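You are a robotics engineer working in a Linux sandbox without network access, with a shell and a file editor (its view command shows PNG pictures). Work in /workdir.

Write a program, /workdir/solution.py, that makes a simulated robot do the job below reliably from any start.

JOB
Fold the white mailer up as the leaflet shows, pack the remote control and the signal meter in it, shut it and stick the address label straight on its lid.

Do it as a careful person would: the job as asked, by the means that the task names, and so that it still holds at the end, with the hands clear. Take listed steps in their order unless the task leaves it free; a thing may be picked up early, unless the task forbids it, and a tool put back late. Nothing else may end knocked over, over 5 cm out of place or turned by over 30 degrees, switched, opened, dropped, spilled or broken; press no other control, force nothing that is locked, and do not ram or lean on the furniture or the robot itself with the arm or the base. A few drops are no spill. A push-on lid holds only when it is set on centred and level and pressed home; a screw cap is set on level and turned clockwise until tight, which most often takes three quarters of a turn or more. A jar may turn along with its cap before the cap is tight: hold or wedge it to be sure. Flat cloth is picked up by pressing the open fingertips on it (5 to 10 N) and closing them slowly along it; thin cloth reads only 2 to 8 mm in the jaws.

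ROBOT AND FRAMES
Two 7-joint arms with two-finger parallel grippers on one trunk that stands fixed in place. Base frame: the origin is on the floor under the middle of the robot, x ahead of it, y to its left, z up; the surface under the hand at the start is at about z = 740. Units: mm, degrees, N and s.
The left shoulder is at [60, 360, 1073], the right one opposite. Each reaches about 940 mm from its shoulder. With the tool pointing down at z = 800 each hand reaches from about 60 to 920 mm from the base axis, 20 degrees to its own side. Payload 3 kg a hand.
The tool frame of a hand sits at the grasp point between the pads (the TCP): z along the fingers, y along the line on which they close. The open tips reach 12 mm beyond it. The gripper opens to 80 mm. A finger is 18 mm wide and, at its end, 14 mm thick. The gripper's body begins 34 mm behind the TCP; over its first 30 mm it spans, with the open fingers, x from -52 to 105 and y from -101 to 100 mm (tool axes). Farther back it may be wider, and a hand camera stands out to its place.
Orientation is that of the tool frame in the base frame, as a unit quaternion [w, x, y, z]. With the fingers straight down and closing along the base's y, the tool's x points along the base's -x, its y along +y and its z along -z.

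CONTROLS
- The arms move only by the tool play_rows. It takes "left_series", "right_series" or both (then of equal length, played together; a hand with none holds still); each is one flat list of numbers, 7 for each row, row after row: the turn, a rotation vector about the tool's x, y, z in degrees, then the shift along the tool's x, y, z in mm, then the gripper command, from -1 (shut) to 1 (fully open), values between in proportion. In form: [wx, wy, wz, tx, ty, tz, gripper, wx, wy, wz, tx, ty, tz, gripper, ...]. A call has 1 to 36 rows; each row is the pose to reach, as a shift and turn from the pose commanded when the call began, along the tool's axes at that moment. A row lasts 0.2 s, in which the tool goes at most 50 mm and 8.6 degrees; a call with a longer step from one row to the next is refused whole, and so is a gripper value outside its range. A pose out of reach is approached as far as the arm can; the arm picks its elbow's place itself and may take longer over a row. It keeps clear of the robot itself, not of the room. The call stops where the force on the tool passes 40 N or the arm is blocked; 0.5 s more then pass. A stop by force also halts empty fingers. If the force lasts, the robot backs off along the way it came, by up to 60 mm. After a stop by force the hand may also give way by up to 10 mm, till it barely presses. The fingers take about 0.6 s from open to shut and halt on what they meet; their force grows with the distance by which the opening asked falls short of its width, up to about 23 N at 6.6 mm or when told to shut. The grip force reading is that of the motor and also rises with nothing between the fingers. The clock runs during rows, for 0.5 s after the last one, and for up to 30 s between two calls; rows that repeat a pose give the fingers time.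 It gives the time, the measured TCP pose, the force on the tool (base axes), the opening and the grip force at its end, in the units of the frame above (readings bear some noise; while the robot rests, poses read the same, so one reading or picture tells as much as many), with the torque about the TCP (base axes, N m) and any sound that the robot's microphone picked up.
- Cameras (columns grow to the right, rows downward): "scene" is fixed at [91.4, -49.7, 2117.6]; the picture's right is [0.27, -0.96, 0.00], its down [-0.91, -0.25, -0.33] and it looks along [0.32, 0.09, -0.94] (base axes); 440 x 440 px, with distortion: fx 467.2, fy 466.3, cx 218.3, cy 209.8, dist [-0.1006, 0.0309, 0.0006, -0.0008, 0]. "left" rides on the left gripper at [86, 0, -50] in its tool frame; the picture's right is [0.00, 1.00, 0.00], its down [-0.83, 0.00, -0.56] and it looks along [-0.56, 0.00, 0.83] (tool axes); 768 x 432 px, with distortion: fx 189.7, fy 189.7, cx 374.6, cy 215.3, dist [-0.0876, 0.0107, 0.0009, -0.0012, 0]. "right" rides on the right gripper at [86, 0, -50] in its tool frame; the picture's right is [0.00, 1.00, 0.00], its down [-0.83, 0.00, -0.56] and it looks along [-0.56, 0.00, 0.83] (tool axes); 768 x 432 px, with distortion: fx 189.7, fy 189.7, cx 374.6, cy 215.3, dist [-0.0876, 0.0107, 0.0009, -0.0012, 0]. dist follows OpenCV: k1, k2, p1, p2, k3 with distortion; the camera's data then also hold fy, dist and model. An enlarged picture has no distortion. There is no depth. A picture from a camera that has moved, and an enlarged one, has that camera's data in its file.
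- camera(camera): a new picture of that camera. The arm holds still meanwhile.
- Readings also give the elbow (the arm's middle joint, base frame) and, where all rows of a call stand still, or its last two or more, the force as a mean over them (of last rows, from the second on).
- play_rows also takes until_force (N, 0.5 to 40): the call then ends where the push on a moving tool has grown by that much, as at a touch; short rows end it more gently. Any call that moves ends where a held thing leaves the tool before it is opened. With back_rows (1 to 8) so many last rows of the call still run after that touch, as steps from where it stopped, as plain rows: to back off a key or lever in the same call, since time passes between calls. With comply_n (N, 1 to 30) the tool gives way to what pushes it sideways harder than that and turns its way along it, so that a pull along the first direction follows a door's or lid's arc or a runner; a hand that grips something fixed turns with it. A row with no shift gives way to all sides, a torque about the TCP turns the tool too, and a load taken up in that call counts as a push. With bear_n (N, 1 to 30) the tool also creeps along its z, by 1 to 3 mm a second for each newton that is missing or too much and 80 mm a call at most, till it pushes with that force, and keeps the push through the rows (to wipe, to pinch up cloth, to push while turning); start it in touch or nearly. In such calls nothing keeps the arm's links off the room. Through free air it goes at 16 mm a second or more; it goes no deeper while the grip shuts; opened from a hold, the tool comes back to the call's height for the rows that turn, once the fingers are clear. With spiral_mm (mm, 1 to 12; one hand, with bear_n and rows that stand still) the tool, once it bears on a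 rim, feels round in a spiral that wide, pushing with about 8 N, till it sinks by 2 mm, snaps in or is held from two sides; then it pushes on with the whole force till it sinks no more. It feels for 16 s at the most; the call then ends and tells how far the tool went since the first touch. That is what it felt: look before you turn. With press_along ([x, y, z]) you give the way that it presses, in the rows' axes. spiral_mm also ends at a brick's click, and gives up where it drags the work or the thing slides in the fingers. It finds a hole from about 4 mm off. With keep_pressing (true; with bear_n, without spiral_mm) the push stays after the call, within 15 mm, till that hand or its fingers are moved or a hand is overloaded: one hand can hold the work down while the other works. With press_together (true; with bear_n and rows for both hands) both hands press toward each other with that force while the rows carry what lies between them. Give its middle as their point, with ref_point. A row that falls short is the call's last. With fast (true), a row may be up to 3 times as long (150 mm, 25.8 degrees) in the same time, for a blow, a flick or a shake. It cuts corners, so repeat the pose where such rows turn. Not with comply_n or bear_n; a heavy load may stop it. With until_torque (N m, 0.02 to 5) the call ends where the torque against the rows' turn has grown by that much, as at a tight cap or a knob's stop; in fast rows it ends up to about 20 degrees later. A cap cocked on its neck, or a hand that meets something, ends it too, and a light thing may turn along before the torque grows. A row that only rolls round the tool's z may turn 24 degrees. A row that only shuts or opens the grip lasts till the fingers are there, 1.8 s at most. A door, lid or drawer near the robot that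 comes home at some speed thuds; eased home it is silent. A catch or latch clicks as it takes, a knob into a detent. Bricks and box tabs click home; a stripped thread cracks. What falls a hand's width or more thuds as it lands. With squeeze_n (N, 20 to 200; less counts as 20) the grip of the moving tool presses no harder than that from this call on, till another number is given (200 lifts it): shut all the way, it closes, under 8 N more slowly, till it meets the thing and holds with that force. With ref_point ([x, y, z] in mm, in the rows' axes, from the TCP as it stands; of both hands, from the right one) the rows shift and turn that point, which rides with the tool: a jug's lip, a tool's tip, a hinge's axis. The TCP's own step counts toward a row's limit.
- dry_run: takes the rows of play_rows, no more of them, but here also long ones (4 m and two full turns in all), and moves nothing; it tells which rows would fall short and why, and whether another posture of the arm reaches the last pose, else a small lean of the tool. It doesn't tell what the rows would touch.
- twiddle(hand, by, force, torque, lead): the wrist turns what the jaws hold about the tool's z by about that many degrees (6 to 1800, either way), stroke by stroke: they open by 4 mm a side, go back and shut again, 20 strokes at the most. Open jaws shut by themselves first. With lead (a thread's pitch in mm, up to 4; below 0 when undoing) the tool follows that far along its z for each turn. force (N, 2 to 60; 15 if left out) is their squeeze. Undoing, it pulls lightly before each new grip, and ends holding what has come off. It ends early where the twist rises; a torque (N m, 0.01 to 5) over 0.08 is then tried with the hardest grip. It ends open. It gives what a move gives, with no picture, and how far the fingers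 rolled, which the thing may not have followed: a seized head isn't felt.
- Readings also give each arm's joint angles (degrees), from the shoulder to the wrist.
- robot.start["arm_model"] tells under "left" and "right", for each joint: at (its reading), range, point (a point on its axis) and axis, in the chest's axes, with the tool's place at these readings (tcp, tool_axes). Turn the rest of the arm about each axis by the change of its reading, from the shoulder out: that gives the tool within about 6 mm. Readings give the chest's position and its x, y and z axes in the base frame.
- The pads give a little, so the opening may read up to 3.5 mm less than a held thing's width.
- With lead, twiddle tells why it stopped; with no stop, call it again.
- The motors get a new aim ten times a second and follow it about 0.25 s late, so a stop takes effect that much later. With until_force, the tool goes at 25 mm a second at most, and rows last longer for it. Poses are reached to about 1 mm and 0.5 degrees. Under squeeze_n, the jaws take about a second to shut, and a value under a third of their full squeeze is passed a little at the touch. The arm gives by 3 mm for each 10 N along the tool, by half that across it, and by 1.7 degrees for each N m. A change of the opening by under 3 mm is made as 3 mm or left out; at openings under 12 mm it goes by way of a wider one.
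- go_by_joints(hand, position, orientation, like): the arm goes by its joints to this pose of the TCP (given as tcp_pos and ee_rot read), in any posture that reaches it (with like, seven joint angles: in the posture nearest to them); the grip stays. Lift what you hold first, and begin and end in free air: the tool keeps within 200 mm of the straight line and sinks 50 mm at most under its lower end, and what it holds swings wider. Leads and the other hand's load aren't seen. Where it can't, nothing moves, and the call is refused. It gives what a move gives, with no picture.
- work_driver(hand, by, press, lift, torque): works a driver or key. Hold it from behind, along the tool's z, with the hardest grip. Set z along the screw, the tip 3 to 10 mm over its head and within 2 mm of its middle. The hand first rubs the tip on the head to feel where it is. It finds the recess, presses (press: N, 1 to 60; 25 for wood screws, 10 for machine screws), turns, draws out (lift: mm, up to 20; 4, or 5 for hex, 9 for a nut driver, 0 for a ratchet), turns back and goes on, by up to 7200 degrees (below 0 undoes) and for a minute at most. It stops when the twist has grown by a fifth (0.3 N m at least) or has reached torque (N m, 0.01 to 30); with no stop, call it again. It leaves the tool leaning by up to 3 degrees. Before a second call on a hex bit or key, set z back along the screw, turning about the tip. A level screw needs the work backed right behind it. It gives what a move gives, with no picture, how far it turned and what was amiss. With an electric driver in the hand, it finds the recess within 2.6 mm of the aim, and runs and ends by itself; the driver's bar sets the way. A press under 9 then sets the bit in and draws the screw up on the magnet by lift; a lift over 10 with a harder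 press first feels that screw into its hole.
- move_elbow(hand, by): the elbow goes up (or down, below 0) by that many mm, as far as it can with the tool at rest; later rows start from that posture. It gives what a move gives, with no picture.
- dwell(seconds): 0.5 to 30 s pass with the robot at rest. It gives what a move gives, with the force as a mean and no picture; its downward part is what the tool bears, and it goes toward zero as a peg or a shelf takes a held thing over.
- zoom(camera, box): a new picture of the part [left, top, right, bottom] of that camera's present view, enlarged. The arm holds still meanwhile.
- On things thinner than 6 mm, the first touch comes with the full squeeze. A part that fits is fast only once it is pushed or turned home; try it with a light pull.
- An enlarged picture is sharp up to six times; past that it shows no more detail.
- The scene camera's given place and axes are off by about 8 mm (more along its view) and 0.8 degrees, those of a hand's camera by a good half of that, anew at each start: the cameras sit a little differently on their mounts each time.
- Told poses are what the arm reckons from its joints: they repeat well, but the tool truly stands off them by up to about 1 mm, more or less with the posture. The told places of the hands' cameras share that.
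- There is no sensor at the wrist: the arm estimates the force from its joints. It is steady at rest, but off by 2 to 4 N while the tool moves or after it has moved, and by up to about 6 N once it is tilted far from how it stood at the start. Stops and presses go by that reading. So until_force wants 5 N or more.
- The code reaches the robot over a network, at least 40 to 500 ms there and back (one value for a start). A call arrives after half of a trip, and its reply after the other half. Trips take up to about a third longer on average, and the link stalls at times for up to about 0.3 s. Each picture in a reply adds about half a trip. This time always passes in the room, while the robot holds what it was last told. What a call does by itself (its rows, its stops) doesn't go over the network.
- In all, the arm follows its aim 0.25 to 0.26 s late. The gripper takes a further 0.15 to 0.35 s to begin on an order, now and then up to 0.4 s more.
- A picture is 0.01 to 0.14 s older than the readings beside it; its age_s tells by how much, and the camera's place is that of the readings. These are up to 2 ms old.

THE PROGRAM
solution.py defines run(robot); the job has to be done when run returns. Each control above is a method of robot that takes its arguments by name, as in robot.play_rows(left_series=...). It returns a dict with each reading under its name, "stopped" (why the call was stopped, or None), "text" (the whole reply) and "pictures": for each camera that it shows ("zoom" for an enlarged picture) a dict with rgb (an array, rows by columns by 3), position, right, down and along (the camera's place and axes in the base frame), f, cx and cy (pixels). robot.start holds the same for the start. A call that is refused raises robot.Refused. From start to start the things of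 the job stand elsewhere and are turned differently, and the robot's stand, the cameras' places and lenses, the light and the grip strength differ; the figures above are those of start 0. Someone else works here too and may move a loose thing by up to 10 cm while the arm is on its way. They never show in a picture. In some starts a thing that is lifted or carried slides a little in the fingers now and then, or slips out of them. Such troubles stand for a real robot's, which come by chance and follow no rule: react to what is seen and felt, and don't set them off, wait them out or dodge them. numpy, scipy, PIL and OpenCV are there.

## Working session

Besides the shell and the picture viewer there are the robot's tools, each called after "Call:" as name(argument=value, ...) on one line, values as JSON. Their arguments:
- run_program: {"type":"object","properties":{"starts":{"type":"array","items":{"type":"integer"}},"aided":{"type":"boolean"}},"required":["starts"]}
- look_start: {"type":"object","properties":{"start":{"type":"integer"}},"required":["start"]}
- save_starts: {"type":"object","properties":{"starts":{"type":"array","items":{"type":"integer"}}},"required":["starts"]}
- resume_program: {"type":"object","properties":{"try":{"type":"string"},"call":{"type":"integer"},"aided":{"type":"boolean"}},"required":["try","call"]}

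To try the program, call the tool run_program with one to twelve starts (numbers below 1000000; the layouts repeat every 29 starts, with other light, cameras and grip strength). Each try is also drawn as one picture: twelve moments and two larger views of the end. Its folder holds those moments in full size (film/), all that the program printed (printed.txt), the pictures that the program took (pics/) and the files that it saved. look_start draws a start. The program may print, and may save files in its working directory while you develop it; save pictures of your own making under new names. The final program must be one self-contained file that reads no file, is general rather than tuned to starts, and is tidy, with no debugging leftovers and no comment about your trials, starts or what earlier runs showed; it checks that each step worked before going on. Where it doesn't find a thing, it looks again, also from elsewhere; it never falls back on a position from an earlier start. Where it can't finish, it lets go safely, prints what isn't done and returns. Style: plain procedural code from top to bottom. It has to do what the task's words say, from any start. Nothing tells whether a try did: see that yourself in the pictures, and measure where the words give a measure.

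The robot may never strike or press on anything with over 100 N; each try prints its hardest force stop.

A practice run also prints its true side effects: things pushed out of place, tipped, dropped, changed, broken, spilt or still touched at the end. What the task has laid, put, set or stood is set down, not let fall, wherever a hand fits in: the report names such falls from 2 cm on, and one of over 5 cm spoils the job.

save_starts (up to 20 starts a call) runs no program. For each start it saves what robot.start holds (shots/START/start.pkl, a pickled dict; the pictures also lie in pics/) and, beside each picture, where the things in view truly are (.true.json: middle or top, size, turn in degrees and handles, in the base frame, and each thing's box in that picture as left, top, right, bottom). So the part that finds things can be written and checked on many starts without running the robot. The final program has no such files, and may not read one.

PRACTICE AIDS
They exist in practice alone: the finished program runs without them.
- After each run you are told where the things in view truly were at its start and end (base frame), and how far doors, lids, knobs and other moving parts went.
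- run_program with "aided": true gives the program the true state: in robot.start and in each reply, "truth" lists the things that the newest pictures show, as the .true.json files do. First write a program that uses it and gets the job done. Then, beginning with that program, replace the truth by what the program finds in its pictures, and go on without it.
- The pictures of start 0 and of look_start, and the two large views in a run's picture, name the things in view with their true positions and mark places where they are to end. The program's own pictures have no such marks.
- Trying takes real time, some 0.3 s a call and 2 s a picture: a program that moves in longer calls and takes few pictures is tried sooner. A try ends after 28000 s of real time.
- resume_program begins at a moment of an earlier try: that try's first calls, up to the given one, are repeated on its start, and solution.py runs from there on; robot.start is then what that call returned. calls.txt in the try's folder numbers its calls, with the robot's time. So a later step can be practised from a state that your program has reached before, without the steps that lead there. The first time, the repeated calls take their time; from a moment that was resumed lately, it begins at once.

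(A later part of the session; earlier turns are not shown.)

```bash
cd /workdir && dev/L 083_start17 "step 12" "END" 200 | grep -v "travel\|rise" | head -80
```

```text
[419] #### step 12 swinging the lid up
[423] swing_lid:1428 | l [-0.4 176.9 63.5] F[-0.2 -1.4 3.3] w50.1 | r [0.6 -51.5 80.3] F[-1 -0.2 0.7] w59.7 
[424] swing_lid:1429 | r [0.5 -51.1 61.6] F[-1.4 -1.1 9.9] w59.7 
[425] bear:211 | r [0.5 -51 61.5] F[-3.2 -1.5 18.5] w59.7 
[426] swing_lid:1431 | l [-0.7 43.2 139.2] F[-0.2 1.2 3.9] w50.1 lid=8
[427] dwel swing_lid:1432 | l [-0.3 42.7 139.4] F[-0.3 1.2 3.8] w50.1 | r [0.8 -51 61.4] F[-2.7 -1 18.6] w59.7 
[428] lift_off:216 | r [0.1 -51.7 65.8] F[0.1 0.2 0.6] w59.7 
[429] swing_lid:1434 | r [0.3 -80 29.2] F[0.6 -1.1 0] w79.8 back=91
[430] swing_lid:1435 | r [0.4 -58.6 29.6] F[0.6 -3.4 0.8] w79.8 box@[1.1 0.9 1]0
[431] swing_lid:1436 | l [-0.2 0.8 131.6] F[-0 0.1 4] w50.1 lid=35
[432] dwel swing_lid:1437 | l [-0.1 0.8 131.8] F[0 -0.8 4.4] w50.1 | r [0.4 -58.6 29.6] F[0.5 -2.5 0.8] w79.8 
[433] swing_lid:1438 | r [-0.1 -124.8 38.2] F[-0.2 0.4 0] w79.8 
[434] swing_lid:1439 | l [-0.2 -26.4 110.5] F[-0.4 0.2 4.4] w50.1 lid=56 box@[1.2 -8.1 1]0 remote@[5.1 -5.1 11]179 meter@[4.2 -8.1 27]179
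[435] dwel swing_lid:1440 | l [-0.2 -26.3 110.7] F[-0.2 0.2 5] w50.1 | r [0.1 -124.8 38.1] F[-0.2 0.7 0.7] w79.8 
[436] swing_lid:1441 | l [-0.2 139.5 189.6] F[-0.8 -1.9 0.8] w50.1 lid=10
[442] == look cpu 0.5 [463.7 15.3 -0.8] share 0.87 box err uv[0.7 0.3] yaw -0.8 (age 0) front=93/90 back=92/91 lid=9/10 tuck=66/65 lw=95/90 lfe=90 lbe=90 lo=90 lt=79 li=90 rw=92/90 rfe=89/89 rbe=90/90
[442] #### step 13 shutting the lid
[446] tuck_in:1461 | r [0.5 9.7 221] F[0.3 0.8 -0.3] w79.8 
[447] tuck_in:1462 | r [0.4 -51.2 105.5] F[-0.4 2.5 1] w79.8 lid=51
[448] tuck_in:1464 | l [-0.6 74.8 29.3] F[-0.3 0.5 2.8] w80.1 box@[-0.7 -2.3 1]1 remote@[4.3 0.7 11]180
[449] tuck_in:1465 | l [-0.2 58.4 29.7] F[0.4 0.5 2] w80.1 
[450] tuck_in:1466 | r [1 -31.8 83.9] F[-1.8 -4.3 3.3] w28.2 lid=66 tuck=112 box@[-0.7 0.7 1]-0 remote@[4.3 2.7 11]180
[451] tuck_in:1469 | r [1.1 -44.2 59.5] F[-1.3 -4.9 16.6] w33.9 lid=92 tuck=88 box@[-0.7 -2.3 1]-0 remote@[4.3 0.7 11]180
[452] dwel tuck_in:1471 | l [-0.1 58.3 29.8] F[0.1 0 2.2] w80.1 | r [1.1 -44.2 59.5] F[-1.1 -4.8 16.4] w33.9 
[453] tuck_in:1472 | r [0.2 -40.1 200.1] F[0.3 -0.3 -1.6] w35.1 
[454] tuck_in:1473 | l [-0.5 174.9 123.6] F[-0.9 -2 1.8] w80.1 
[460] == look cpu 0.5 [458.8 14.5 -1.2] share 0.86 box err uv[-3.2 0.5] yaw -0.2 (age 0) front=94/89 back=92/91 lid=67/92 tuck=90/88 lw=95 lfe=89 lbe=89 lo=94 lt=79/91 li=90 rw=92/90 rfe=89/89 rbe=90/
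[464] tuck_in:1461 | r [0.3 -47 196.8] F[-0.4 0.5 -0.1] w80.1 
[465] tuck_in:1462 | r [0.9 -50.8 105.5] F[-0 0.4 0.2] w80.1 
[466] tuck_in:1464 | l [0 74.8 29.5] F[-0.3 -0.2 2.9] w80.1 
[467] tuck_in:1465 | l [0.1 57.8 29.4] F[0.7 1.1 1.9] w80.1 
[468] tuck_in:1466 | r [0.8 -29.8 82.9] F[0.9 -0.5 0] w30.0 
[469] tuck_in:1469 | r [0.6 -43.5 59.3] F[-4 -2.9 14.8] w33.3 
[470] dwel tuck_in:1471 | l [-0.3 57.9 29.4] F[-0.1 0.2 2.1] w80.1 | r [0.6 -43.5 59.3] F[-3.9 -2.8 14.7] w33.3 
[471] tuck_in:1472 | r [0.6 -40 200.1] F[0 -1 -1.7] w33.9 
[472] tuck_in:1473 | l [-0.3 175.4 124] F[-1.5 -2 1.6] w80.1 
[478] == look cpu 0.5 [459.3 14.3 -1.3] share 0.86 box err uv[-3.7 0.2] yaw -0.3 (age 0) front=94/89 back=92/91 lid=67/92 tuck=90/88 lw=95 lfe=89 lbe=88 lo=94 lt=79/91 li=90 rw=92/90 rfe=89/89 rbe=90/
[482] tuck_in:1461 | r [0 -47.9 195.3] F[-1.8 2.1 0.4] w80.1 
[483] tuck_in:1462 | r [1.1 -51.2 105] F[0.3 0.3 0.5] w80.1 
[484] tuck_in:1464 | l [-0.3 75 29] F[-0.5 0.1 3.1] w80.1 
[485] tuck_in:1465 | l [-0 58.3 29.5] F[-0.8 0.4 1.7] w80.1 
[486] tuck_in:1466 | r [1.1 -30.3 82.5] F[0.2 -0.8 1.9] w27.9 
[487] tuck_in:1469 | r [0.8 -43.5 59.2] F[-4.4 -5.5 14.4] w33.0 
[488] dwel tuck_in:1471 | l [-0.2 58.4 29.7] F[-0.4 0.5 2.1] w80.1 | r [0.9 -43.4 59.2] F[-4.2 -5.5 14.2] w33.0 
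[489] tuck_in:1472 | r [1.2 -40 200.3] F[0.7 -2.1 -3.3] w33.9 
[490] tuck_in:1473 | l [-0.1 175.5 123] F[0.4 -1.8 2.1] w80.1 
[496] == look cpu 0.5 [459.7 14.6 -1.3] share 0.87 box err uv[-3.3 0.6] yaw -0.3 (age 0) front=94/89 back=92/91 lid=67/92 tuck=89/88 lw=95 lfe=88 lbe=88 lo=94 lt=79/91 li=90 rw=92/90 rfe=89/89 rbe=90/
[496] TROUBLE shutting the lid failed run:1761 shut_box:1743 achieve:1932 achieve:1710
[496] END cpu 28.909766787
```

```bash
cd /workdir && for s in 1 2 17; do echo "--- $s"; dev/L 083_start$s "step 4" "step 5" 170 | sed -n '/hold_down/,$p' | tail -17; done; ls runs/083_start6 | head -30; ls runs/083_start6/film
```

```text
--- 1
[228] bear:211 | l [-39.9 -14.8 6.2] F[-7 -1.5 29.3] w80.0 
[229] bear:211 | l [-39.9 -14.8 6.2] F[-2.7 -4.3 25.7] w80.0 
[230] raise_back_wall:1180 | r [84.3 136.2 62.3] F[0.6 -0.3 0.9] w36.4 
[231] raise_back_wall:1181 | r [84.2 136 6.1] F[-1.2 -1.1 0.9] w36.4 
[232] pinch_card:1023 | r [84.4 135.5 6.2] F[-0.7 -1 0.6] w2.8 
[233] raise_back_wall:1183 | r [84.8 26.8 51.2] F[5 -5.4 19] w2.8 back=140 lid=-124 lbe=-8 rbe=-8
[234] edge_on:188 | r [85 25.1 48.4] F[4 -7.3 20.2] w2.8 back=143 lid=-128 lbe=-16 rbe=-16
[235] edge_on:188 | r [84.8 23.6 45.8] F[5 -6.3 20.7] w2.8 back=146 lid=-131 lbe=-24 rbe=-24
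[236] edge_on:188 | r [84.8 22.4 43.3] F[4.4 -6.6 21.4] w2.8 back=148 lid=-134 lbe=-30 rbe=-30
[237] edge_on:188 | r [84.8 21.2 40.2] F[4.8 -4.8 19] w2.8 back=151 lid=-138 lbe=-44 rbe=-44
[238] dwel raise_back_wall:1186 | l [-39.8 -14.7 6.2] F[-1 -1.9 27.5] w79.9 | r [84.7 20.6 38.2] F[3.5 -4.9 15] w2.8 back=153 lid=-140 lbe=-54 rbe=-54
[239] raise_back_wall:1187 | r [84.5 77 70.6] F[0.1 -1.6 3.6] w2.8 back=88 lid=-74 lbe=-28 rbe=-28
[240] raise_back_wall:1188 | r [84.5 63.4 143.6] F[-0.6 -0.5 0.8] w29.8 back=84
[241] lift_off:216 | l [-41.9 -13.8 26] F[0.3 1.9 0.7] w80.0 
[242] raise_back_wall:1190 | l [-40 -18.8 133.4] F[-1.1 2 1] w80.0 
[248] == look cpu 0.4 [444.6 16 -89.6] share 0.83 box err uv[0 0.6] yaw 0.4 (age 0) front=85 back=84/84 lid=-74/-74 tuck=70/66 lw=91/89 lbe=1/-28 rw=92/90 rfe=-18 rbe=-0/
[248] #### step 5 folding the ears in
--- 2
[166] bear:211 | l [-39.2 -14.3 7] F[-3.4 -2.9 24.8] w80.0 
[167] bear:211 | l [-39.2 -14.3 6.9] F[-1 -3.8 27.1] w80.0 
[168] raise_back_wall:1180 | r [84.2 136.1 61.7] F[-2.5 1.1 -0.6] w35.9 
[169] raise_back_wall:1181 | r [85 136.6 5] F[-1.7 -0.8 0] w35.9 
[170] pinch_card:1023 | r [84.4 136.1 5.4] F[-4.6 -2 -0.2] w2.9 
[171] raise_back_wall:1183 | r [85.2 28 49.8] F[4.7 -5.7 16.1] w2.8 back=139 lid=-126 lbe=-8 rbe=-8
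[172] edge_on:188 | r [85.2 26.4 46.9] F[5.7 -5.6 16.3] w2.8 back=142 lid=-130 lbe=-16 rbe=-16
[173] edge_on:188 | r [85.3 25.4 44.7] F[7.1 -4.7 16.3] w2.8 back=144 lid=-133 lbe=-21 rbe=-21
[174] edge_on:188 | r [85.2 24.6 41.7] F[7.1 -4.1 16.1] w2.8 back=147 lid=-136 lbe=-28 rbe=-28
[175] edge_on:188 | r [85.1 23.4 39.7] F[5.7 -3 16.9] w2.8 back=149 lid=-139 lbe=-35 rbe=-35
[176] dwel raise_back_wall:1186 | l [-38.9 -14.9 6.7] F[-2.1 -4.2 26.9] w80.0 | r [85.1 23.1 38.6] F[5.9 -3.9 15.3] w2.8 lbe=-43 rbe=-43
[177] raise_back_wall:1187 | r [85.1 76.3 68.5] F[1.2 0.2 0.6] w2.8 back=88 lid=-78 lbe=-22 rbe=-22
[178] raise_back_wall:1188 | r [84.4 63.4 144] F[-1.7 -0.4 -1.6] w29.8 back=83
[179] lift_off:216 | l [-41.2 -13.8 27] F[0.9 -0.7 -0.6] w80.0 
[180] raise_back_wall:1190 | l [-39.7 -19.1 133] F[1 -0.7 0.6] w80.0 
[186] == look cpu 0.4 [464.5 23.9 -88.6] share 0.87 box err uv[0.1 -0.5] yaw -0.6 (age 0) front=84 back=82/83 lid=-77/-78 tuck=70/66 lw=93/90 lfe=-13 lbe=1/-22 rw=93/90 r
[186] #### step 5 folding the ears in
--- 17
[178] bear:211 | l [-39.5 -14.8 6.4] F[0.3 -2.4 27.8] w79.8 
[179] bear:211 | l [-39.5 -14.8 6.4] F[1.6 -4.3 28.2] w79.8 
[180] raise_back_wall:1180 | r [83.9 136.8 62.2] F[1.1 -0.9 0.5] w36.3 
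[181] raise_back_wall:1181 | r [84.5 136.5 5.2] F[1.2 -0.5 2.1] w36.3 
[182] pinch_card:1023 | r [84.4 136.2 5.3] F[0.2 -0.9 1.8] w3.0 
[183] raise_back_wall:1183 | r [85.4 28.1 49.5] F[7 -2.6 16.7] w3.0 back=140 lid=-126 lbe=-9 rbe=-9
[184] edge_on:188 | r [85.4 26.6 46.5] F[7.5 -2.9 16.7] w3.0 back=143 lid=-130 lbe=-17 rbe=-17
[185] edge_on:188 | r [85.5 25.2 43.8] F[6.3 -1.5 17] w3.0 back=146 lid=-134 lbe=-25 rbe=-25
[186] edge_on:188 | r [85.6 24.2 41.5] F[7.2 -0.5 17.3] w3.0 back=148 lid=-137 lbe=-32 rbe=-32
[187] edge_on:188 | r [85.2 22.6 38.6] F[6.8 -0.9 19.1] w3.0 back=151 lid=-140 lbe=-44 rbe=-44
[188] dwel raise_back_wall:1186 | l [-39.4 -14.9 6.3] F[-0.1 -3.4 27.8] w79.8 | r [85.1 22.7 38.5] F[6.9 -0.9 18.2] w3.0 lbe=-47 rbe=-47
[189] raise_back_wall:1187 | r [85.4 76.9 69.3] F[3.3 -0.9 0.1] w3.0 back=88 lid=-77 lbe=-24 rbe=-24
[190] raise_back_wall:1188 | r [84.9 63.6 143.6] F[0.6 -0 -0.4] w30.0 back=83
[191] lift_off:216 | l [-39.9 -13.9 28] F[0.9 -1.6 -1.8] w79.8 
[192] raise_back_wall:1190 | l [-39.9 -18.9 133.1] F[0.7 -1.1 -1.4] w79.8 
[198] == look cpu 0.4 [432.6 20.6 -89] share 0.88 box err uv[-0.6 0.7] yaw 0.0 (age 0) front=85 back=82/83 lid=-76/-77 tuck=69/65 lw=93/90 lfe=-15 lbe=1/-24 rw=92/90 rfe=
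[198] #### step 5 folding the ears in
calls.txt
film
film.png
log.txt
pics
printed.txt
snap.pkl
solution.py
state01.pkl
state02.pkl
state03.pkl
state04.pkl
state05.pkl
state06.pkl
state07.pkl
v002.pkl
v003.pkl
v005.pkl
v006.pkl
v008.pkl
v009.pkl
v011.pkl
v012.pkl
v014.pkl
v015.pkl
v017.pkl
v018.pkl
v035.pkl
v036.pkl
v052.pkl
00_0s.png
01_31s.png
02_78s.png
03_110s.png
04_138s.png
05_196s.png
06_249s.png
07_351s.png
08_436s.png
09_545s.png
10_751s.png
11_818s.png
```

```bash
cd /workdir && dev/L 083_start6 "step 5" "END" 190 | grep -v "hold_down\|bear" | head -120
```

```text
[264] #### step 5 folding the ears in
[273] fold_ears:1212 | r [129.8 51.5 70.1] F[-1.7 -4.2 -0.3] w80.0 
[274] fold_ears:1213 | r [129.5 51.5 31.4] F[-2.4 -0.9 0.8] w80.0 
[275] pinch_card:1023 | r [130.5 50.8 31.1] F[0 -3.2 2] w2.6 rbe=4
[276] fold_ears:1215 | r [58.9 34 32.3] F[-2.8 -3.1 3.6] w2.8 back=88 lid=-82 rbe=146
[277] edge_on:188 | r [58.9 35.5 32.8] F[-1.3 -8.7 5] w3.8 back=86
[278] edge_on:188 | r [58.5 37.5 33.5] F[1.3 -9.2 7.5] w5.2 back=83
[279] edge_on:188 | r [58 40 34] F[3.6 -11.2 8.8] w6.7 back=81
[280] dwel fold_ears:1217 | l [-179.4 0.9 3] F[-0.3 -1.2 27.4] w64.4 | r [57.8 40.3 34] F[2.8 -10.2 8.5] w7.0 box@[-0.1 3.2 1]1
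[281] fold_ears:1218 | r [92.4 16.4 109.3] F[-1.9 -0.1 -1.4] w29.5 back=77 rbe=88
[282] fold_ears:1212 | r [129.9 -45.5 69.8] F[-4.3 -1.2 1.6] w79.4 
[283] fold_ears:1213 | r [130 -45.6 31.5] F[-1.6 -1.5 0.8] w79.4 
[284] pinch_card:1023 | r [129.2 -44.6 31.9] F[-2.8 1.4 0.2] w2.9 front=88 rfe=11 box@[-0.1 0.2 2]-0
[285] fold_ears:1215 | r [62.6 -30.8 32.9] F[1.3 2.9 6.1] w4.7 front=85 rfe=140
[286] edge_on:188 | r [61.7 -32.7 33.7] F[2.1 3.8 8.9] w5.9 front=83
[287] edge_on:188 | r [60.9 -34.8 34] F[2.1 3.9 8.2] w7.0 front=81 rfe=142
[288] edge_on:188 | r [59.8 -37 34.4] F[3.1 6.5 9.7] w8.5 front=78
[289] dwel fold_ears:1217 | l [-179.1 0.7 3] F[-1.9 -1.3 27.8] w64.3 | r [59.5 -37.4 34.4] F[3.6 5 10.4] w8.6 rfe=144
[290] fold_ears:1218 | r [92.4 -15.2 110] F[-1.5 -1.2 2.3] w29.9 front=88 rfe=86
[291] lift_off:216 | l [-181.2 -2.3 12.2] F[-2 -0 -1.1] w64.0 
[297] == look cpu 0.4 [442.8 80.8 -90.9] share 0.92 box err uv[0.2 -0.2] yaw 0.1 (age 0) front=90 back=76/76 lid=-81/-82 tuck=69/66 lw=92/90 lfe=-16 lbe=-7/-12 rw=92/90 rfe=90/86 rbe=90/88
[297] #### step 6 folding the ears in
[306] fold_ears:1212 | l [-129.8 51.4 70.2] F[-1.9 -1.4 -0.2] w80.0 
[307] fold_ears:1213 | l [-129.9 51.7 31.5] F[-1.5 -0.7 -2.1] w80.0 
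[308] pinch_card:1023 | l [-130 51.1 31.5] F[-1.3 -3.8 -1.4] w2.8 lbe=4
[309] fold_ears:1215 | l [-60.7 33.8 32.1] F[-5.9 -5.2 3.1] w2.8 back=87 lbe=146
[310] edge_on:188 | l [-60.7 36 32.8] F[-7.8 -6.3 3.2] w4.1 back=85
[311] edge_on:188 | l [-60.2 37.8 33.3] F[-10 -6.1 6.2] w5.4 back=82
[312] edge_on:188 | l [-59.5 39.9 33.8] F[-9.9 -8.6 6.5] w7.1 back=80 lbe=148
[313] dwel fold_ears:1217 | l [-59.4 40.3 33.9] F[-9.1 -7.8 6.7] w7.3 | r [180 0.8 3.2] F[0.3 -0.2 27.9] w64.0 
[314] fold_ears:1218 | l [-92.2 16.3 110.2] F[-1.2 1.1 -1.3] w29.5 back=77 lbe=88
[315] fold_ears:1212 | l [-128.9 -43.5 70.3] F[-1.6 0.4 -1] w79.6 
[316] fold_ears:1213 | l [-129.3 -44.1 31.1] F[-2.6 -1.5 -0.6] w79.6 
[317] pinch_card:1023 | l [-129.1 -44 31.1] F[-0.4 1.7 -1.8] w2.9 lfe=11
[318] fold_ears:1215 | l [-63.5 -29.8 33] F[-12.1 1.2 3.8] w4.6 front=85 lfe=140
[319] edge_on:188 | l [-62.8 -31.6 33.4] F[-12.5 3.7 6] w5.8 front=83
[320] edge_on:188 | l [-61.6 -33.7 33.9] F[-11.5 3.8 10.4] w7.0 front=80 lfe=143
[321] edge_on:188 | l [-60.1 -35.7 34] F[-12.6 4.9 8.3] w8.3 front=78
[322] dwel fold_ears:1217 | l [-59.9 -36 34] F[-12.3 4 7.9] w8.4 | r [179.8 0.6 3.2] F[0.4 -1.9 28.4] w64.0 lfe=144
[323] fold_ears:1218 | l [-91.9 -14 110.2] F[-1.5 -0.5 -2.1] w29.8 front=87 lfe=86
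[324] lift_off:216 | r [181.2 -1.7 12.7] F[-1.9 -1.9 0.3] w64.0 box@[-0.2 -0.8 1]-0
[330] == look cpu 0.4 [442.4 80.3 -91] share 0.94 box err uv[0.7 0.4] yaw -0.0 (age 0) front=90 back=77/77 lid=-80/-81 tuck=69/66 lw=92/90 lfe=90/86 lbe=90/88 rw=92/90 rfe=90/86 rbe=90/88
[330] #### step 7 rolling a side wall
[334] roll_side:1236 | l [-63.7 -52.6 75.1] F[-2.6 -0.7 -0.4] w36.2 
[335] roll_side:1237 | l [-63.7 -52.6 37.7] F[-2.3 -0.5 -0.3] w36.2 
[336] pinch_card:1023 | l [-63.7 -52.6 38] F[-2.3 -0.2 0] w2.9 front=90
[337] feel_table:200 | r [236.4 -29.7 39.2] F[-3.5 -1.2 2.2] w0.0 
[338] feel_table:200 | r [235.9 -30 6] F[-3 -2.8 1.6] w0.0 back=75
[339] feel_table:200 | r [235.9 -29.8 0.5] F[-0.5 -3.8 4.1] w0.0 
[340] feel_table:204 | r [235.9 -29.9 2.8] F[-0.1 -3 0.3] w0.0 
[341] pry_up:1101 | r [231.6 -29.2 1.3] F[-0.8 -3.1 -1.9] w0.0 
[342] edge_on:188 | r [230.5 -29.1 1.1] F[2.1 -3.4 -0.1] w0.0 
[343] edge_on:188 | r [230.5 -29.1 1] F[2.1 -3.2 -0.2] w0.0 
[344] edge_on:188 | r [229.4 -29.6 1] F[4.8 -3.4 1.1] w0.0 
[345] edge_on:188 | r [229.3 -29.5 1] F[5.4 -3.7 2] w0.0 box@[-2.7 -1.5 2]0
[346] edge_on:188 | r [228.8 -29.6 1.2] F[6.1 -3.6 2.2] w0.0 
[347] edge_on:188 | r [228.1 -29.3 1.1] F[8.3 -2.1 2.2] w0.0 
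[348] pry_up:1104 | r [208.4 -29.3 44.1] F[7.2 -4.4 8.1] w0.0 rt=10 ri=38
[349] pry_up:1105 | r [236.1 -29.7 2] F[-2.9 -1.4 1.4] w0.0 rt=-0 ri=14 box@[-0.7 -1.4 2]0
[350] roll_side:1243 | r [178.5 -29.4 80.9] F[0.2 -3.4 2] w11.8 ro=31 rt=14 ri=39
[351] roll_side:1245 | r [70.8 -29.3 84.1] F[-2.2 -2.4 3.2] w11.8 rfe=90 rbe=90 ro=90 ri=43
[352] roll_side:1250 | r [61.1 -29 64.7] F[-1.7 0.3 9.3] w11.9 rbe=95 rt=63 ri=37
[353] roll_side:1251 | r [90.7 -29.8 59.7] F[-1.1 -2.2 2.8] w69.7 rbe=87 ro=77 ri=44
[354] roll_side:1252 | r [87.4 -0.9 21.6] F[-3.4 -4.8 3.5] w16.9 rbe=90 ro=90 rt=43 ri=124 box@[-0.7 2.6 2]1
[355] seat_tab:1264 | r [81.8 0.6 20.6] F[1.2 -6.2 20.2] w28.6 rt=47 ri=108 box@[-0.7 -0.4 2]1
[356] seat_tab:1267 | r [86 0.9 20] F[-4.1 -6.5 20.8] w19.7 rt=51 ri=114
[356] TROUBLE the side wall did not roll over the ears achieve:1704 <lambda>:1726 roll_side:1253 seat_tab:1269
[357] recover:1689 | r [85.7 1.4 20.5] F[-3 -0.3 2.7] w43.6 rt=45 ri=106
[358] lift_off:216 | r [97.7 0.1 174.3] F[-2.3 -1.8 0.4] w43.4 rfe=86 rbe=86 rt=24 ri=66
[359] recover:1689 | l [-63.5 -53 37.9] F[-2.2 -1.9 -1.1] w26.9 
[360] lift_off:216 | l [-64.1 -52.9 188.4] F[-2.4 -0.9 -1.4] w26.9 lid=-79 ro=50
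[366] == look cpu 0.5 [441.6 80.8 -90.9] share 0.94 box err uv[0.2 0.6] yaw 0.1 (age 0) front=92 back=75 lid=-79/-79 tuck=69/66 lw=92/90 lfe=90/86 lbe=90/88 rw=92/90 rfe=90/86 rbe=90/86 ro=4
[370] roll_side:1236 | l [-63.5 -52.5 74.9] F[-1.5 -0.9 0.2] w36.4 
[371] roll_side:1237 | l [-63.7 -53.3 38.4] F[-2.2 -1.6 0.4] w36.4 
[372] pinch_card:1023 | l [-63.6 -53.1 38.4] F[-2.5 -1.1 0.5] w2.9 box@[-0.2 -1.6 2]-0
[373] feel_table:200 | r [236.7 -29.8 39.6] F[-2.2 -1.8 2.2] w0.0 
[374] feel_table:200 | r [237.3 -30.2 6.5] F[-2.1 -2.9 1.4] w0.0 
[375] feel_table:200 | r [237.4 -30.3 0.4] F[-2.7 -1.2 1.9] w7.3 STOP row 5 (right hand): passed its limit at 40 N 
[375] TROUBLE a move was stopped: stopped in row 5 (right hand): the force on the tool passed its limit at 40 N (the readings are from after the stop); the commanded pose is now the measured
[376] recover:1689 | r [237.4 -30.4 0.4] F[-2.7 -1.1 2.1] w31.0 
[377] lift_off:216 | r [237.1 -30.6 187.9] F[-1.4 -3.5 1.5] w31.0 back=74
[378] recover:1689 | l [-63.6 -53.1 38.4] F[-2.2 -0.7 -1.2] w26.9 
[379] lift_off:216 | l [-63.9 -53.6 188.3] F[-1.1 -1.5 -1.6] w26.9 
[384] == look cpu 0.5 [440.6 80.8 -90.9] share 0.82 box err uv[0.2 0.6] yaw 0.1 (age 0) front=92 back=74/74 lid=-79/-79 tuck=69/66 lw=92/90 lfe=90 lbe=90/88 rw=92/90 rfe=90/86 rbe=90/86 ro=4
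[388] roll_side:1236 | l [-64.2 -53.3 74.8] F[-1.5 -0.8 -0.6] w35.9 
[389] roll_side:1237 | l [-64 -52.8 37.7] F[-0.8 -1.5 -0.8] w35.9 
[390] pinch_card:1023 | l [-63.8 -52.7 37.8] F[-1 -1.2 -0.7] w2.9 
[391] feel_table:200 | r [237.3 -30.2 40.3] F[-1.6 -0.7 -0.3] w0.0 
[392] feel_table:200 | r [236.6 -30.1 7.1] F[-1.4 -0.3 1.3] w0.0 
[393] feel_table:200 | r [236.7 -30.2 0.2] F[-1.3 -3 6.3] w0.0 
[394] feel_table:204 | r [236.6 -29.9 2.4] F[-0.7 -2.1 2.3] w0.0 
[395] roll_side:1243 | r [178.7 -29.6 81] F[-2.2 -1.6 0.7] w12.0 
[396] roll_side:1245 | r [68.9 -30.5 81.7] F[-1.2 -1.2 0.2] w12.0 ro=47 rt=30 ri=84
[397] roll_side:1250 | r [59.9 -29.7 66.5] F[-4.1 -1.5 7.9] w11.8 back=72 rbe=98 ro=52 ri=87
[398] roll_side:1251 | r [90.8 -30.8 60.1] F[-1.1 -1.2 1] w70.3 back=74 rbe=71 ro=0
[399] roll_side:1252 | r [87.9 -0.7 20.9] F[-1.4 -3.1 2.1] w12.6 rfe=89 rbe=81 ro=8 rt=45 ri=124
[400] seat_tab:1264 | r [81.5 -0.7 13.3] F[-1.9 -0.5 3] w27.8 rfe=88 rbe=82 ro=13 rt=50 ri=131
[401] seat_tab:1267 | r [88.6 -0.8 12] F[-1.4 -2.4 0.1] w2.8 rfe=94 ro=10 rt=47
[401] TROUBLE the side wall did not roll over the ears achieve:1704 <lambda>:1726 roll_side:1253 seat_tab:1269
[402] recover:1689 | r [87.5 -1.2 12.4] F[-2.5 -0.4 1.9] w26.6 rfe=86 rbe=76 ro=2 rt=44 ri=133
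[403] lift_off:216 | r [97.7 -0.8 170.7] F[-1.6 -2.4 -0.2] w26.8 back=70 rbe=79 rt=24 ri=78
[404] recover:1689 | l [-63.6 -53.4 38.1] F[-1.9 -0.3 -3.5] w26.9 
[405] lift_off:216 | l [-64.4 -53.1 188.7] F[-1.3 -0.2 -1.3] w26.9 ro=25
[411] == look cpu 0.6 [439.2 80.6 -91] share 0.84 box err uv[0.4 0.2] yaw -0.0 (age 0) front=92 back=70/70 lid=-78/-78 tuck=69/66 lw=92/89 lfe=90 lbe=90/88 rw=92/90 rfe=90/86 rbe=90/79 ro=13
[411] TROUBLE rolling a side wall failed run:1761 fold_box:1726 achieve:1932 achieve:1710
[411] END cpu 27.783913769
```

```bash
cd /workdir && for s in 1 2 17; do echo "--- $s"; dev/L 083_start$s "step 7" "step 9" 250 | grep "roll_side:12[45]\|seat_tab\|pry_up:110[45]\|== look" ; done
```

```text
--- 1
[332] pry_up:1104 | r [208.6 -30 44.2] F[9.1 -1.1 8.3] w0.0 rt=9 ri=39
[333] pry_up:1105 | r [235.9 -29.9 2.7] F[-1 -0.6 1.7] w0.0 rt=-0 ri=15 box@[0.7 -1.1 2]-0
[334] roll_side:1243 | r [179 -29.7 81] F[0.6 -0.5 0.7] w11.9 ro=31 rt=13 ri=39
[335] roll_side:1245 | r [70.7 -30.2 83.9] F[0.3 -1.4 6.1] w11.8 rfe=90 rbe=90 ro=90 rt=15 ri=42
[336] roll_side:1250 | r [63 -30 70] F[-1.2 -0.9 -0.2] w12.0 ro=87 rt=61 ri=28
[337] roll_side:1251 | r [92.5 -30 70.4] F[-0.8 -0.6 1.1] w70.4 rbe=88 ro=81 rt=64 ri=31
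[338] roll_side:1252 | r [90.1 -0.4 32.5] F[-3.2 -3.2 4] w14.6 ro=90 rt=76 ri=94 box@[-0.3 0.9 2]1
[339] seat_tab:1264 | r [85.4 -0.3 23.1] F[-2 0.7 3.1] w28.6 rt=73 ri=84 box@[0.7 -1.1 2]-0
[340] seat_tab:1267 | r [92.1 -0.2 22.3] F[-1.5 -1.1 1.4] w9.1 rbe=90 rt=68 ri=112
[341] seat_tab:1270 | r [95.9 -0.2 22.6] F[-4.5 -1.2 1.2] w15.5 ri=109
[342] seat_tab:1272 | r [95.5 0.4 18.3] F[-2.5 -3 10.3] w15.4 
[343] seat_tab:1275 | r [95.5 0.8 18.3] F[-1.6 -5.3 18.5] w15.7 
[344] seat_tab:1275 | r [95.7 0.9 18.5] F[2 -5.3 23] w15.8 
[345] seat_tab:1275 | r [95.6 1 18.5] F[2.6 -6.3 25.3] w15.7 
[346] seat_tab:1275 | r [95.8 1.2 18.5] F[0.8 -6.6 24] w15.8 
[347] seat_tab:1275 | r [95 1.9 18.5] F[5.2 -5.7 27.7] w15.6 
[348] seat_tab:1278 | r [94 -0.1 22.2] F[-2 -1.5 -1.2] w15.4 
[349] seat_tab:1267 | r [92.5 -0.2 22.6] F[-0 -0.9 1.1] w9.1 ri=112
[350] seat_tab:1270 | r [96.7 -0.2 23.1] F[-4.1 -1.3 -1.8] w15.4 
[351] seat_tab:1272 | r [96 0.2 17.1] F[-3.5 -1.8 9.6] w15.2 click rt=81 ri=99
[352] seat_tab:1275 | r [95.8 0.6 16.1] F[-1.1 -5.7 15.1] w15.2 back=88 rt=91 ri=90
[353] seat_tab:1278 | r [93.9 0.1 22.4] F[-0.4 -1.6 -1.1] w15.1 
[354] seat_tab:1281 | r [92.1 0.2 89.7] F[-1.7 -0.9 -0.1] w40.1 
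[355] roll_side:1254 | l [-64.4 -53.1 120.1] F[0 1 0.9] w29.9 
[361] == look cpu 0.5 [441.6 17.2 -89.8] share 0.94 box err uv[-1.2 0.6] yaw 0.2 (age 0) front=93 back=88/88 lid=-76/-76 tuck=69/66 lw=92/89 lfe=90 lbe=90/88 rw=92/90 rfe=90/89 rbe=90/89 ro=90/90 rt=100/90 ri=90/90
[379] pry_up:1104 | l [-208.2 -29.2 44.7] F[-7.3 1.1 7.2] w0.0 lt=12 li=37
[380] pry_up:1105 | l [-235.6 -30.5 2] F[-0.9 0.7 1.3] w0.0 lt=-0 li=14 box@[1.2 -1.6 2]-0
[381] roll_side:1243 | l [-179.3 -30.2 81.6] F[-0.9 1.2 0.2] w11.9 lo=28 lt=14 li=42
[382] roll_side:1245 | l [-70.6 -29.5 84.1] F[-1.6 0.6 4.4] w11.8 lfe=90 lbe=90 lo=90 lt=12
[383] roll_side:1250 | l [-62.5 -29.9 70] F[-0.7 0.2 0.9] w12.0 lo=87 lt=59 li=29
[384] roll_side:1251 | l [-92.4 -29.9 70.6] F[0.5 1.4 0.9] w70.1 lbe=88 lo=80 lt=62 li=32
[385] roll_side:1252 | l [-91 -0.1 32] F[2.2 -2.2 3.7] w13.7 lo=89 lt=74 li=98
[386] seat_tab:1264 | l [-86.4 -0 22.5] F[1.5 0.7 1.7] w27.8 li=87
[387] seat_tab:1267 | l [-91.7 -0.1 22.8] F[1.4 -0.1 0.2] w9.1 lt=69 li=111
[388] seat_tab:1270 | l [-95.6 0.6 23.5] F[4.5 -1.6 -0.7] w15.6 li=109 box@[-0.8 -0.6 2]-0
[389] seat_tab:1272 | l [-95.3 0.8 18] F[4 -0.9 10.2] w15.5 
[390] seat_tab:1275 | l [-95.2 1 18.1] F[0.8 -3.3 18.1] w15.8 lbe=90
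[391] seat_tab:1275 | l [-95.2 1.2 15.5] F[3.4 -3.5 13.8] w15.2 click lt=93 li=88
[392] seat_tab:1278 | l [-93.7 -0.3 22.3] F[0.7 1.3 1] w15.2 lt=90 box@[1.2 -1.6 2]-0
[393] seat_tab:1281 | l [-92.3 -0 90.3] F[-0.8 -0.3 1.6] w40.2 
[394] roll_side:1254 | r [63.9 -52.7 120.3] F[0 0.3 -0.8] w29.9 
[400] == look cpu 0.5 [440.4 16.9 -89.8] share 0.98 box err uv[-0.9 0.4] yaw 0.2 (age 0) front=93 back=89 lid=-77/-77 tuck=69/65 lw=91/89 lfe=90 lbe=90/89 lo=90/90 lt=82/90 li=90 rw=92/90 rfe=90 rbe=90/89 ro=90/90 rt=98/90 ri=89/90
--- 2
[270] pry_up:1104 | r [208.6 -29.8 44] F[9.9 -0.8 8.7] w0.0 rt=10 ri=38 box@[-4.1 -1.8 2]1
[271] pry_up:1105 | r [235.9 -30.2 2] F[-2.4 -2 -1.9] w0.0 rt=-0 ri=14 box@[-0.1 -1.9 2]1
[272] roll_side:1243 | r [179.3 -30.4 80.9] F[-0.4 0.3 -0.8] w11.8 ro=31 rt=14 ri=39
[273] roll_side:1245 | r [70.8 -30.2 83.8] F[1 -0.9 7.1] w11.7 rfe=90 rbe=90 ro=90 rt=15 ri=41
[274] roll_side:1250 | r [62.6 -30.2 69.8] F[-1 -0.2 0.2] w12.0 rt=57 ri=29
[275] roll_side:1251 | r [91.8 -30 69.9] F[-0.9 0.5 -0.1] w69.7 ro=87 ri=31
[276] roll_side:1252 | r [91 -0.3 30.8] F[-3.7 -1.1 0] w12.9 ro=90 rt=68 ri=106
[277] seat_tab:1264 | r [86.1 -0.3 23] F[-1.8 -1.4 -1.4] w28.1 rt=63 ri=95
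[278] seat_tab:1267 | r [92.2 -0.3 22] F[-1 0.4 -1.3] w9.1 rt=67 ri=113
[279] seat_tab:1270 | r [96.6 -0.4 22.6] F[-5.1 1.2 -2.2] w15.7 rt=65 ri=115
[280] seat_tab:1272 | r [96 0.3 18] F[-3.7 -1.1 7] w15.4 rt=67 ri=112
[281] seat_tab:1275 | r [95.7 1.1 17.3] F[-0.7 -3.6 12.5] w15.5 rt=74 ri=106
[282] seat_tab:1275 | r [95.6 1.6 16.5] F[1.3 -5.1 17.5] w15.9 click rt=84 ri=96
[283] seat_tab:1278 | r [94.2 0.1 22.5] F[-0.9 -0.1 -2.9] w15.1 back=88
[284] seat_tab:1281 | r [92.3 0.2 89.4] F[-0.6 -0.3 -1] w40.1 
[285] roll_side:1254 | l [-64 -53.5 120.2] F[-0.7 -1.3 0] w29.9 
[291] == look cpu 0.5 [460.6 24.8 -88.7] share 0.91 box err uv[-0.8 -0.4] yaw -0.7 (age 0) front=93 back=88/88 lid=-78/-79 tuck=69/66 lw=94/90 lfe=84 lbe=90/88 rw=92/90 rfe=89/89 rbe=90/89 ro=89/90 rt=88/83 ri=90/96
[308] pry_up:1104 | l [-208.5 -29.6 44.8] F[-8.4 -0.4 6.3] w0.0 lt=13 li=36
[309] pry_up:1105 | l [-235.9 -29.8 2.7] F[0.9 -0.6 0.9] w0.0 lt=0 li=13 box@[0.7 -1.6 2]-0
[310] roll_side:1243 | l [-179.3 -29.8 80.6] F[-2.8 -3.1 0.4] w11.7 lo=29 lt=14 li=40
[311] roll_side:1245 | l [-70.5 -29.6 84.1] F[-2 -1.6 7.9] w11.6 lfe=90 lbe=90 lo=90 li=44
[312] roll_side:1250 | l [-63 -30.5 70.5] F[-0.9 -1.3 -1.5] w11.9 lo=86 lt=61 li=28
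[313] roll_side:1251 | l [-92.3 -29.6 70.4] F[-0 -0.5 1.5] w69.9 lbe=88 lo=80 lt=64 li=32
[314] roll_side:1252 | l [-89.4 -0.1 32.5] F[3.5 -5.4 7.6] w15.2 lo=89 lt=78 li=91 box@[0.8 0.4 2]-1
[315] seat_tab:1264 | l [-86.2 -0 22.5] F[1.6 -1.2 2.3] w28.3 lt=76 li=84 box@[0.7 -1.6 2]-0
[316] seat_tab:1267 | l [-91.7 -0.1 23] F[0.1 -0.6 1.2] w9.2 lt=69 li=111
[317] seat_tab:1270 | l [-95.3 -0.4 23.3] F[5.1 -1.6 1.2] w16.0 li=108 box@[-1.3 -1.6 2]-0
[318] seat_tab:1272 | l [-94.8 0.5 18.6] F[2 -2.5 8] w15.7 
[319] seat_tab:1275 | l [-94.9 0.7 18.6] F[-0.7 -3.2 17.5] w16.0 lbe=90
[320] seat_tab:1275 | l [-95.2 1.1 18.7] F[-4.2 -7 25.9] w16.7 
[321] seat_tab:1275 | l [-94.5 1.1 18.5] F[-5.8 -5.1 22.2] w16.3 li=110
[322] seat_tab:1275 | l [-94.7 1.4 18.5] F[-2.4 -7.3 25.3] w16.5 
[323] seat_tab:1275 | l [-94.2 1.5 18.5] F[-6.9 -6.6 25.3] w16.2 box@[0.7 -1.6 1]-0
[324] seat_tab:1278 | l [-93.3 0.1 22.4] F[0.1 -1 0.3] w15.4 
[325] seat_tab:1267 | l [-92.3 0.1 22.2] F[3 -0.7 -0.1] w9.2 
[326] seat_tab:1270 | l [-95.7 -0.1 23.1] F[4.3 -1.8 -0.2] w15.9 box@[-1.3 -1.6 2]-0
[327] seat_tab:1272 | l [-95.3 0.7 18.6] F[1.9 -3.4 10.4] w15.7 
[328] seat_tab:1275 | l [-95.8 1.3 16.4] F[0.8 -2.8 13.6] w15.4 click lt=90 li=90
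[329] seat_tab:1278 | l [-94.1 0.3 22.2] F[0.8 -1.2 -0.4] w15.3 box@[0.7 -1.6 2]-0
[330] seat_tab:1281 | l [-92.1 0.1 90.9] F[-0.6 -0.9 0] w40.3 
[331] roll_side:1254 | r [64.4 -52.7 119.9] F[-0.8 -0.4 -2.8] w29.9 
[337] == look cpu 0.6 [458.7 24.2 -88.9] share 0.97 box err uv[-0.2 -0.3] yaw 0.1 (age 0) front=93 back=89 lid=-79/-79 tuck=70/66 lw=93/90 lfe=85 lbe=90/89 lo=90/90 lt=83/89 li=90 rw=92/90 rfe=89 rbe=90/89 ro=90/90 rt=88/83 ri=90/96
--- 17
[282] pry_up:1104 | r [208.5 -29.4 44.2] F[10.9 -0.1 8.4] w0.0 rt=8 ri=42
[283] pry_up:1105 | r [236 -29.5 2.1] F[1.1 0.1 0.1] w0.0 rt=-0 ri=17 box@[1.8 -2.2 1]0
[284] roll_side:1243 | r [179.2 -29.3 81.3] F[2.7 -1.2 -2.1] w11.7 ro=34 rt=12 ri=38
[285] roll_side:1245 | r [70.7 -29.4 84.2] F[1.5 -0.8 6.7] w11.4 rfe=90 rbe=90 ro=90 rt=17 ri=41
[286] roll_side:1250 | r [63.3 -29.6 70.1] F[0.4 0.7 -2.6] w12.0 ro=88 rt=60 ri=28
[287] roll_side:1251 | r [92.2 -29.8 69.8] F[0.1 0.8 0] w69.9 rbe=88 ro=84 ri=30
[288] roll_side:1252 | r [91.1 0.7 31.5] F[-1.2 -3.2 4.2] w13.5 rbe=90 ro=90 rt=71 ri=101 box@[-0.1 0.8 2]1
[289] seat_tab:1264 | r [85.7 0.4 22.2] F[0.1 -1.2 4] w27.9 ro=88 rt=67 ri=89 box@[0.9 -1.2 2]0
[290] seat_tab:1267 | r [92.9 0.3 21.8] F[2 0.5 0.4] w9.3 ro=90 ri=111
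[291] seat_tab:1270 | r [97.1 0.5 22.3] F[-2.5 -0.8 -0.8] w16.5 
[292] seat_tab:1272 | r [96.3 0.8 18] F[-1.1 -2 10.2] w16.2 rt=69 ri=109
[293] seat_tab:1275 | r [96.5 1.2 18] F[2.7 -4.2 17.2] w16.5 
[294] seat_tab:1275 | r [96.3 1.6 18] F[4.2 -7 22.8] w15.9 
[295] seat_tab:1275 | r [95.8 1.6 17] F[5.5 -4.2 20.1] w14.4 click rt=79 ri=101
[296] seat_tab:1275 | r [96.2 1.7 16.3] F[2.3 -3.5 21.1] w14.7 rt=88 ri=93
[297] seat_tab:1278 | r [94.4 0.1 21.9] F[1.4 -0.3 -0.9] w14.4 back=88
[298] seat_tab:1281 | r [92.7 0.4 89.9] F[-0.2 0.6 -0.4] w40.2 
[299] roll_side:1254 | l [-64.3 -53.2 119.5] F[-0.2 -1.1 0.6] w30.0 
[305] == look cpu 0.5 [429 21.1 -89.5] share 0.95 box err uv[-1.1 0] yaw -0.5 (age 0) front=93 back=88/88 lid=-77/-78 tuck=68/65 lw=94/90 lfe=90 lbe=90/88 rw=93/90 rfe=89/89 rbe=90/89 ro=89/90 rt=89/87 ri=90/92
[324] pry_up:1104 | l [-207.6 -29.3 43.5] F[-11.1 -2.3 6.9] w0.0 lt=10 li=38
[325] pry_up:1105 | l [-235.9 -30 2.5] F[-0.4 -0.8 2.2] w0.0 lt=-0 li=14 box@[2 -1 2]0
[326] roll_side:1243 | l [-178.7 -29.8 81] F[-3.3 -0.6 -0.5] w11.7 lo=31 lt=14 li=38
[327] roll_side:1245 | l [-70.2 -29.4 83.4] F[-1.2 -0.2 9.5] w11.7 lfe=90 lbe=90 lo=90 li=42
[328] roll_side:1250 | l [-62.7 -29.9 70] F[-1 -0.6 -0.5] w12.0 lo=85 lt=62 li=28
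[329] roll_side:1251 | l [-91.8 -30.1 70.1] F[0.5 -0.1 0.9] w69.9 lbe=88 lo=78 lt=66 li=31
[330] roll_side:1252 | l [-89.4 -0.6 32.3] F[4.1 -3.8 3.6] w14.4 lo=89 lt=75 li=96 box@[1.1 1 2]-1
[331] seat_tab:1264 | l [-86.2 -0.3 22.7] F[0.1 0.3 2.9] w28.5 li=86 box@[1 -1 2]-1
[332] seat_tab:1267 | l [-91.3 -0.2 22.5] F[2.9 -1.7 0.5] w9.3 lt=70 li=110
[333] seat_tab:1270 | l [-94.5 -0.4 23.2] F[4.4 -2.3 0.1] w16.2 li=108 box@[-1 -1 2]0
[334] seat_tab:1272 | l [-94.6 0.7 18.2] F[3 -4.1 11] w15.9 
[335] seat_tab:1275 | l [-94.8 1.1 18.2] F[0.6 -6.5 18.5] w16.5 lbe=90 li=109
[336] seat_tab:1275 | l [-94.9 1.2 18.2] F[-2.2 -5.6 23.8] w16.5 
[337] seat_tab:1275 | l [-95 1.2 18.3] F[-2 -5.2 24] w16.5 
[338] seat_tab:1275 | l [-95.1 1.3 18.3] F[-2.1 -5.5 24.4] w16.8 
[339] seat_tab:1275 | l [-93.6 1.7 15.7] F[-1.4 -2.1 15.9] w15.3 click lt=94 li=86 box@[1 -1 2]0
[340] seat_tab:1278 | l [-94.4 -0 22.3] F[0.1 -1 -2.3] w15.6 lt=92 li=88
[341] seat_tab:1281 | l [-92.4 0 89.6] F[-1 -0.3 0.4] w40.5 
[342] roll_side:1254 | r [64.6 -53.1 119.2] F[-0.3 0 -1.4] w30.0 
[348] == look cpu 0.5 [428 20.5 -89.7] share 0.97 box err uv[-0.4 1] yaw -0.7 (age 0) front=92 back=89 lid=-78/-78 tuck=69/65 lw=92/90 lfe=90 lbe=90/89 lo=90/90 lt=81/91 li=90 rw=92/90 rfe=89 rbe=90/89 ro=90/90 rt=88/87 ri=90/92
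```

```bash
cd /workdir && sed -n '348,358p' runs/083_start6/calls.txt | cut -c1-300; cat runs/083_start6/printed.txt; grep -rh "short" runs/*/printed.txt | sort | uniq -c | sort -rn | head; grep -n "^\[33[1-3] " runs/083_start6/log.txt | cut -c1-300
```

```text
348 680.2 s play_rows
349 682.4 s play_rows
350 687.0 s play_rows
351 693.2 s play_rows
352 697.2 s play_rows
353 698.8 s play_rows
354 702.1 s play_rows
355 704.1 s play_rows
356 706.3 s play_rows
357 708.5 s play_rows
358 711.5 s play_rows
Trouble: the right hand fell short of its aim
Trouble: the right hand fell short of its aim
Trouble: the right hand fell short of its aim
Trouble: the side wall did not roll over the ears
Trouble: a move was stopped: stopped in row 5 (right hand): the force on the tool passed its limit at 40 N (the readings are from after the stop); the commanded pose is now the measured one
Trouble: the side wall did not roll over the ears
Trouble: rolling a side wall failed
Not done: folding the mailer, packing it, shutting it, labelling it
step 7 calls 411 t 817.9
     11 Trouble: the right hand fell short of its aim
      1 left hand out of reach, approached as far as the arm can: row 2 (row 2: the arm would meet the other arm; short by 6.0 mm and 0.0 degrees)
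      1 left hand out of reach, approached as far as the arm can: row 16 (row 16: the arm would meet the other arm; short by 4.0 mm and 0.0 degrees)
      1 Trouble: the left hand fell short of its aim
      1 NOTE {'right hand out of reach, approached as far as the arm can': 'row 5 (row 5: joint 2, 5 at its end (1 is at the shoulder); short by 8.0 mm and 1.0 degrees)'}
      1 NOTE {'right hand out of reach, approached as far as the arm can': 'row 3 (row 3: the arm would meet the other arm; short by 35.0 mm and 0.0 degrees)'}
      1 NOTE {'right hand out of reach, approached as far as the arm can': 'row 3 (row 3: the arm is stretched; short by 20.0 mm and 2.0 degrees)'}
      1 NOTE {'right hand out of reach, approached as far as the arm can': 'row 3 (row 3: joint 1, 4 at its end (1 is at the shoulder); short by 16.0 mm and 1.0 degrees)'}
      1 NOTE {'right hand out of reach, approached as far as the arm can': 'row 2 (row 2: the arm would meet the other arm; short by 26.0 mm and 5.0 degrees)'}
      1 NOTE {'left hand out of reach, approached as far as the arm can': 'row 9 (row 9: joint 2, 4 at its end (1 is at the shoulder); short by 9.0 mm and 3.0 degrees)'}
376:[331 657s] go_b bring_hands:701 | r [239.  -29.4 159.7] F[-2.9  0.4  0.5] w80.0 q[ 27  -8   3 155   1  33  31]   
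377:[332 660s] go_b bring_hands:705 | l [-64.  -53.  159.9] F[-1.8 -0.5  0.6] w79.8 q[ 56 -12 -26 162  27  23 -85]   
378:[333 662s] play bring_hands:706 | l [-63.9 -52.9 159.9] F[-1.3 -0.3  0.5] w36.2 | r [239.1 -29.8 159.6] F[-1.4  0.3  1.6] w0.0   
```

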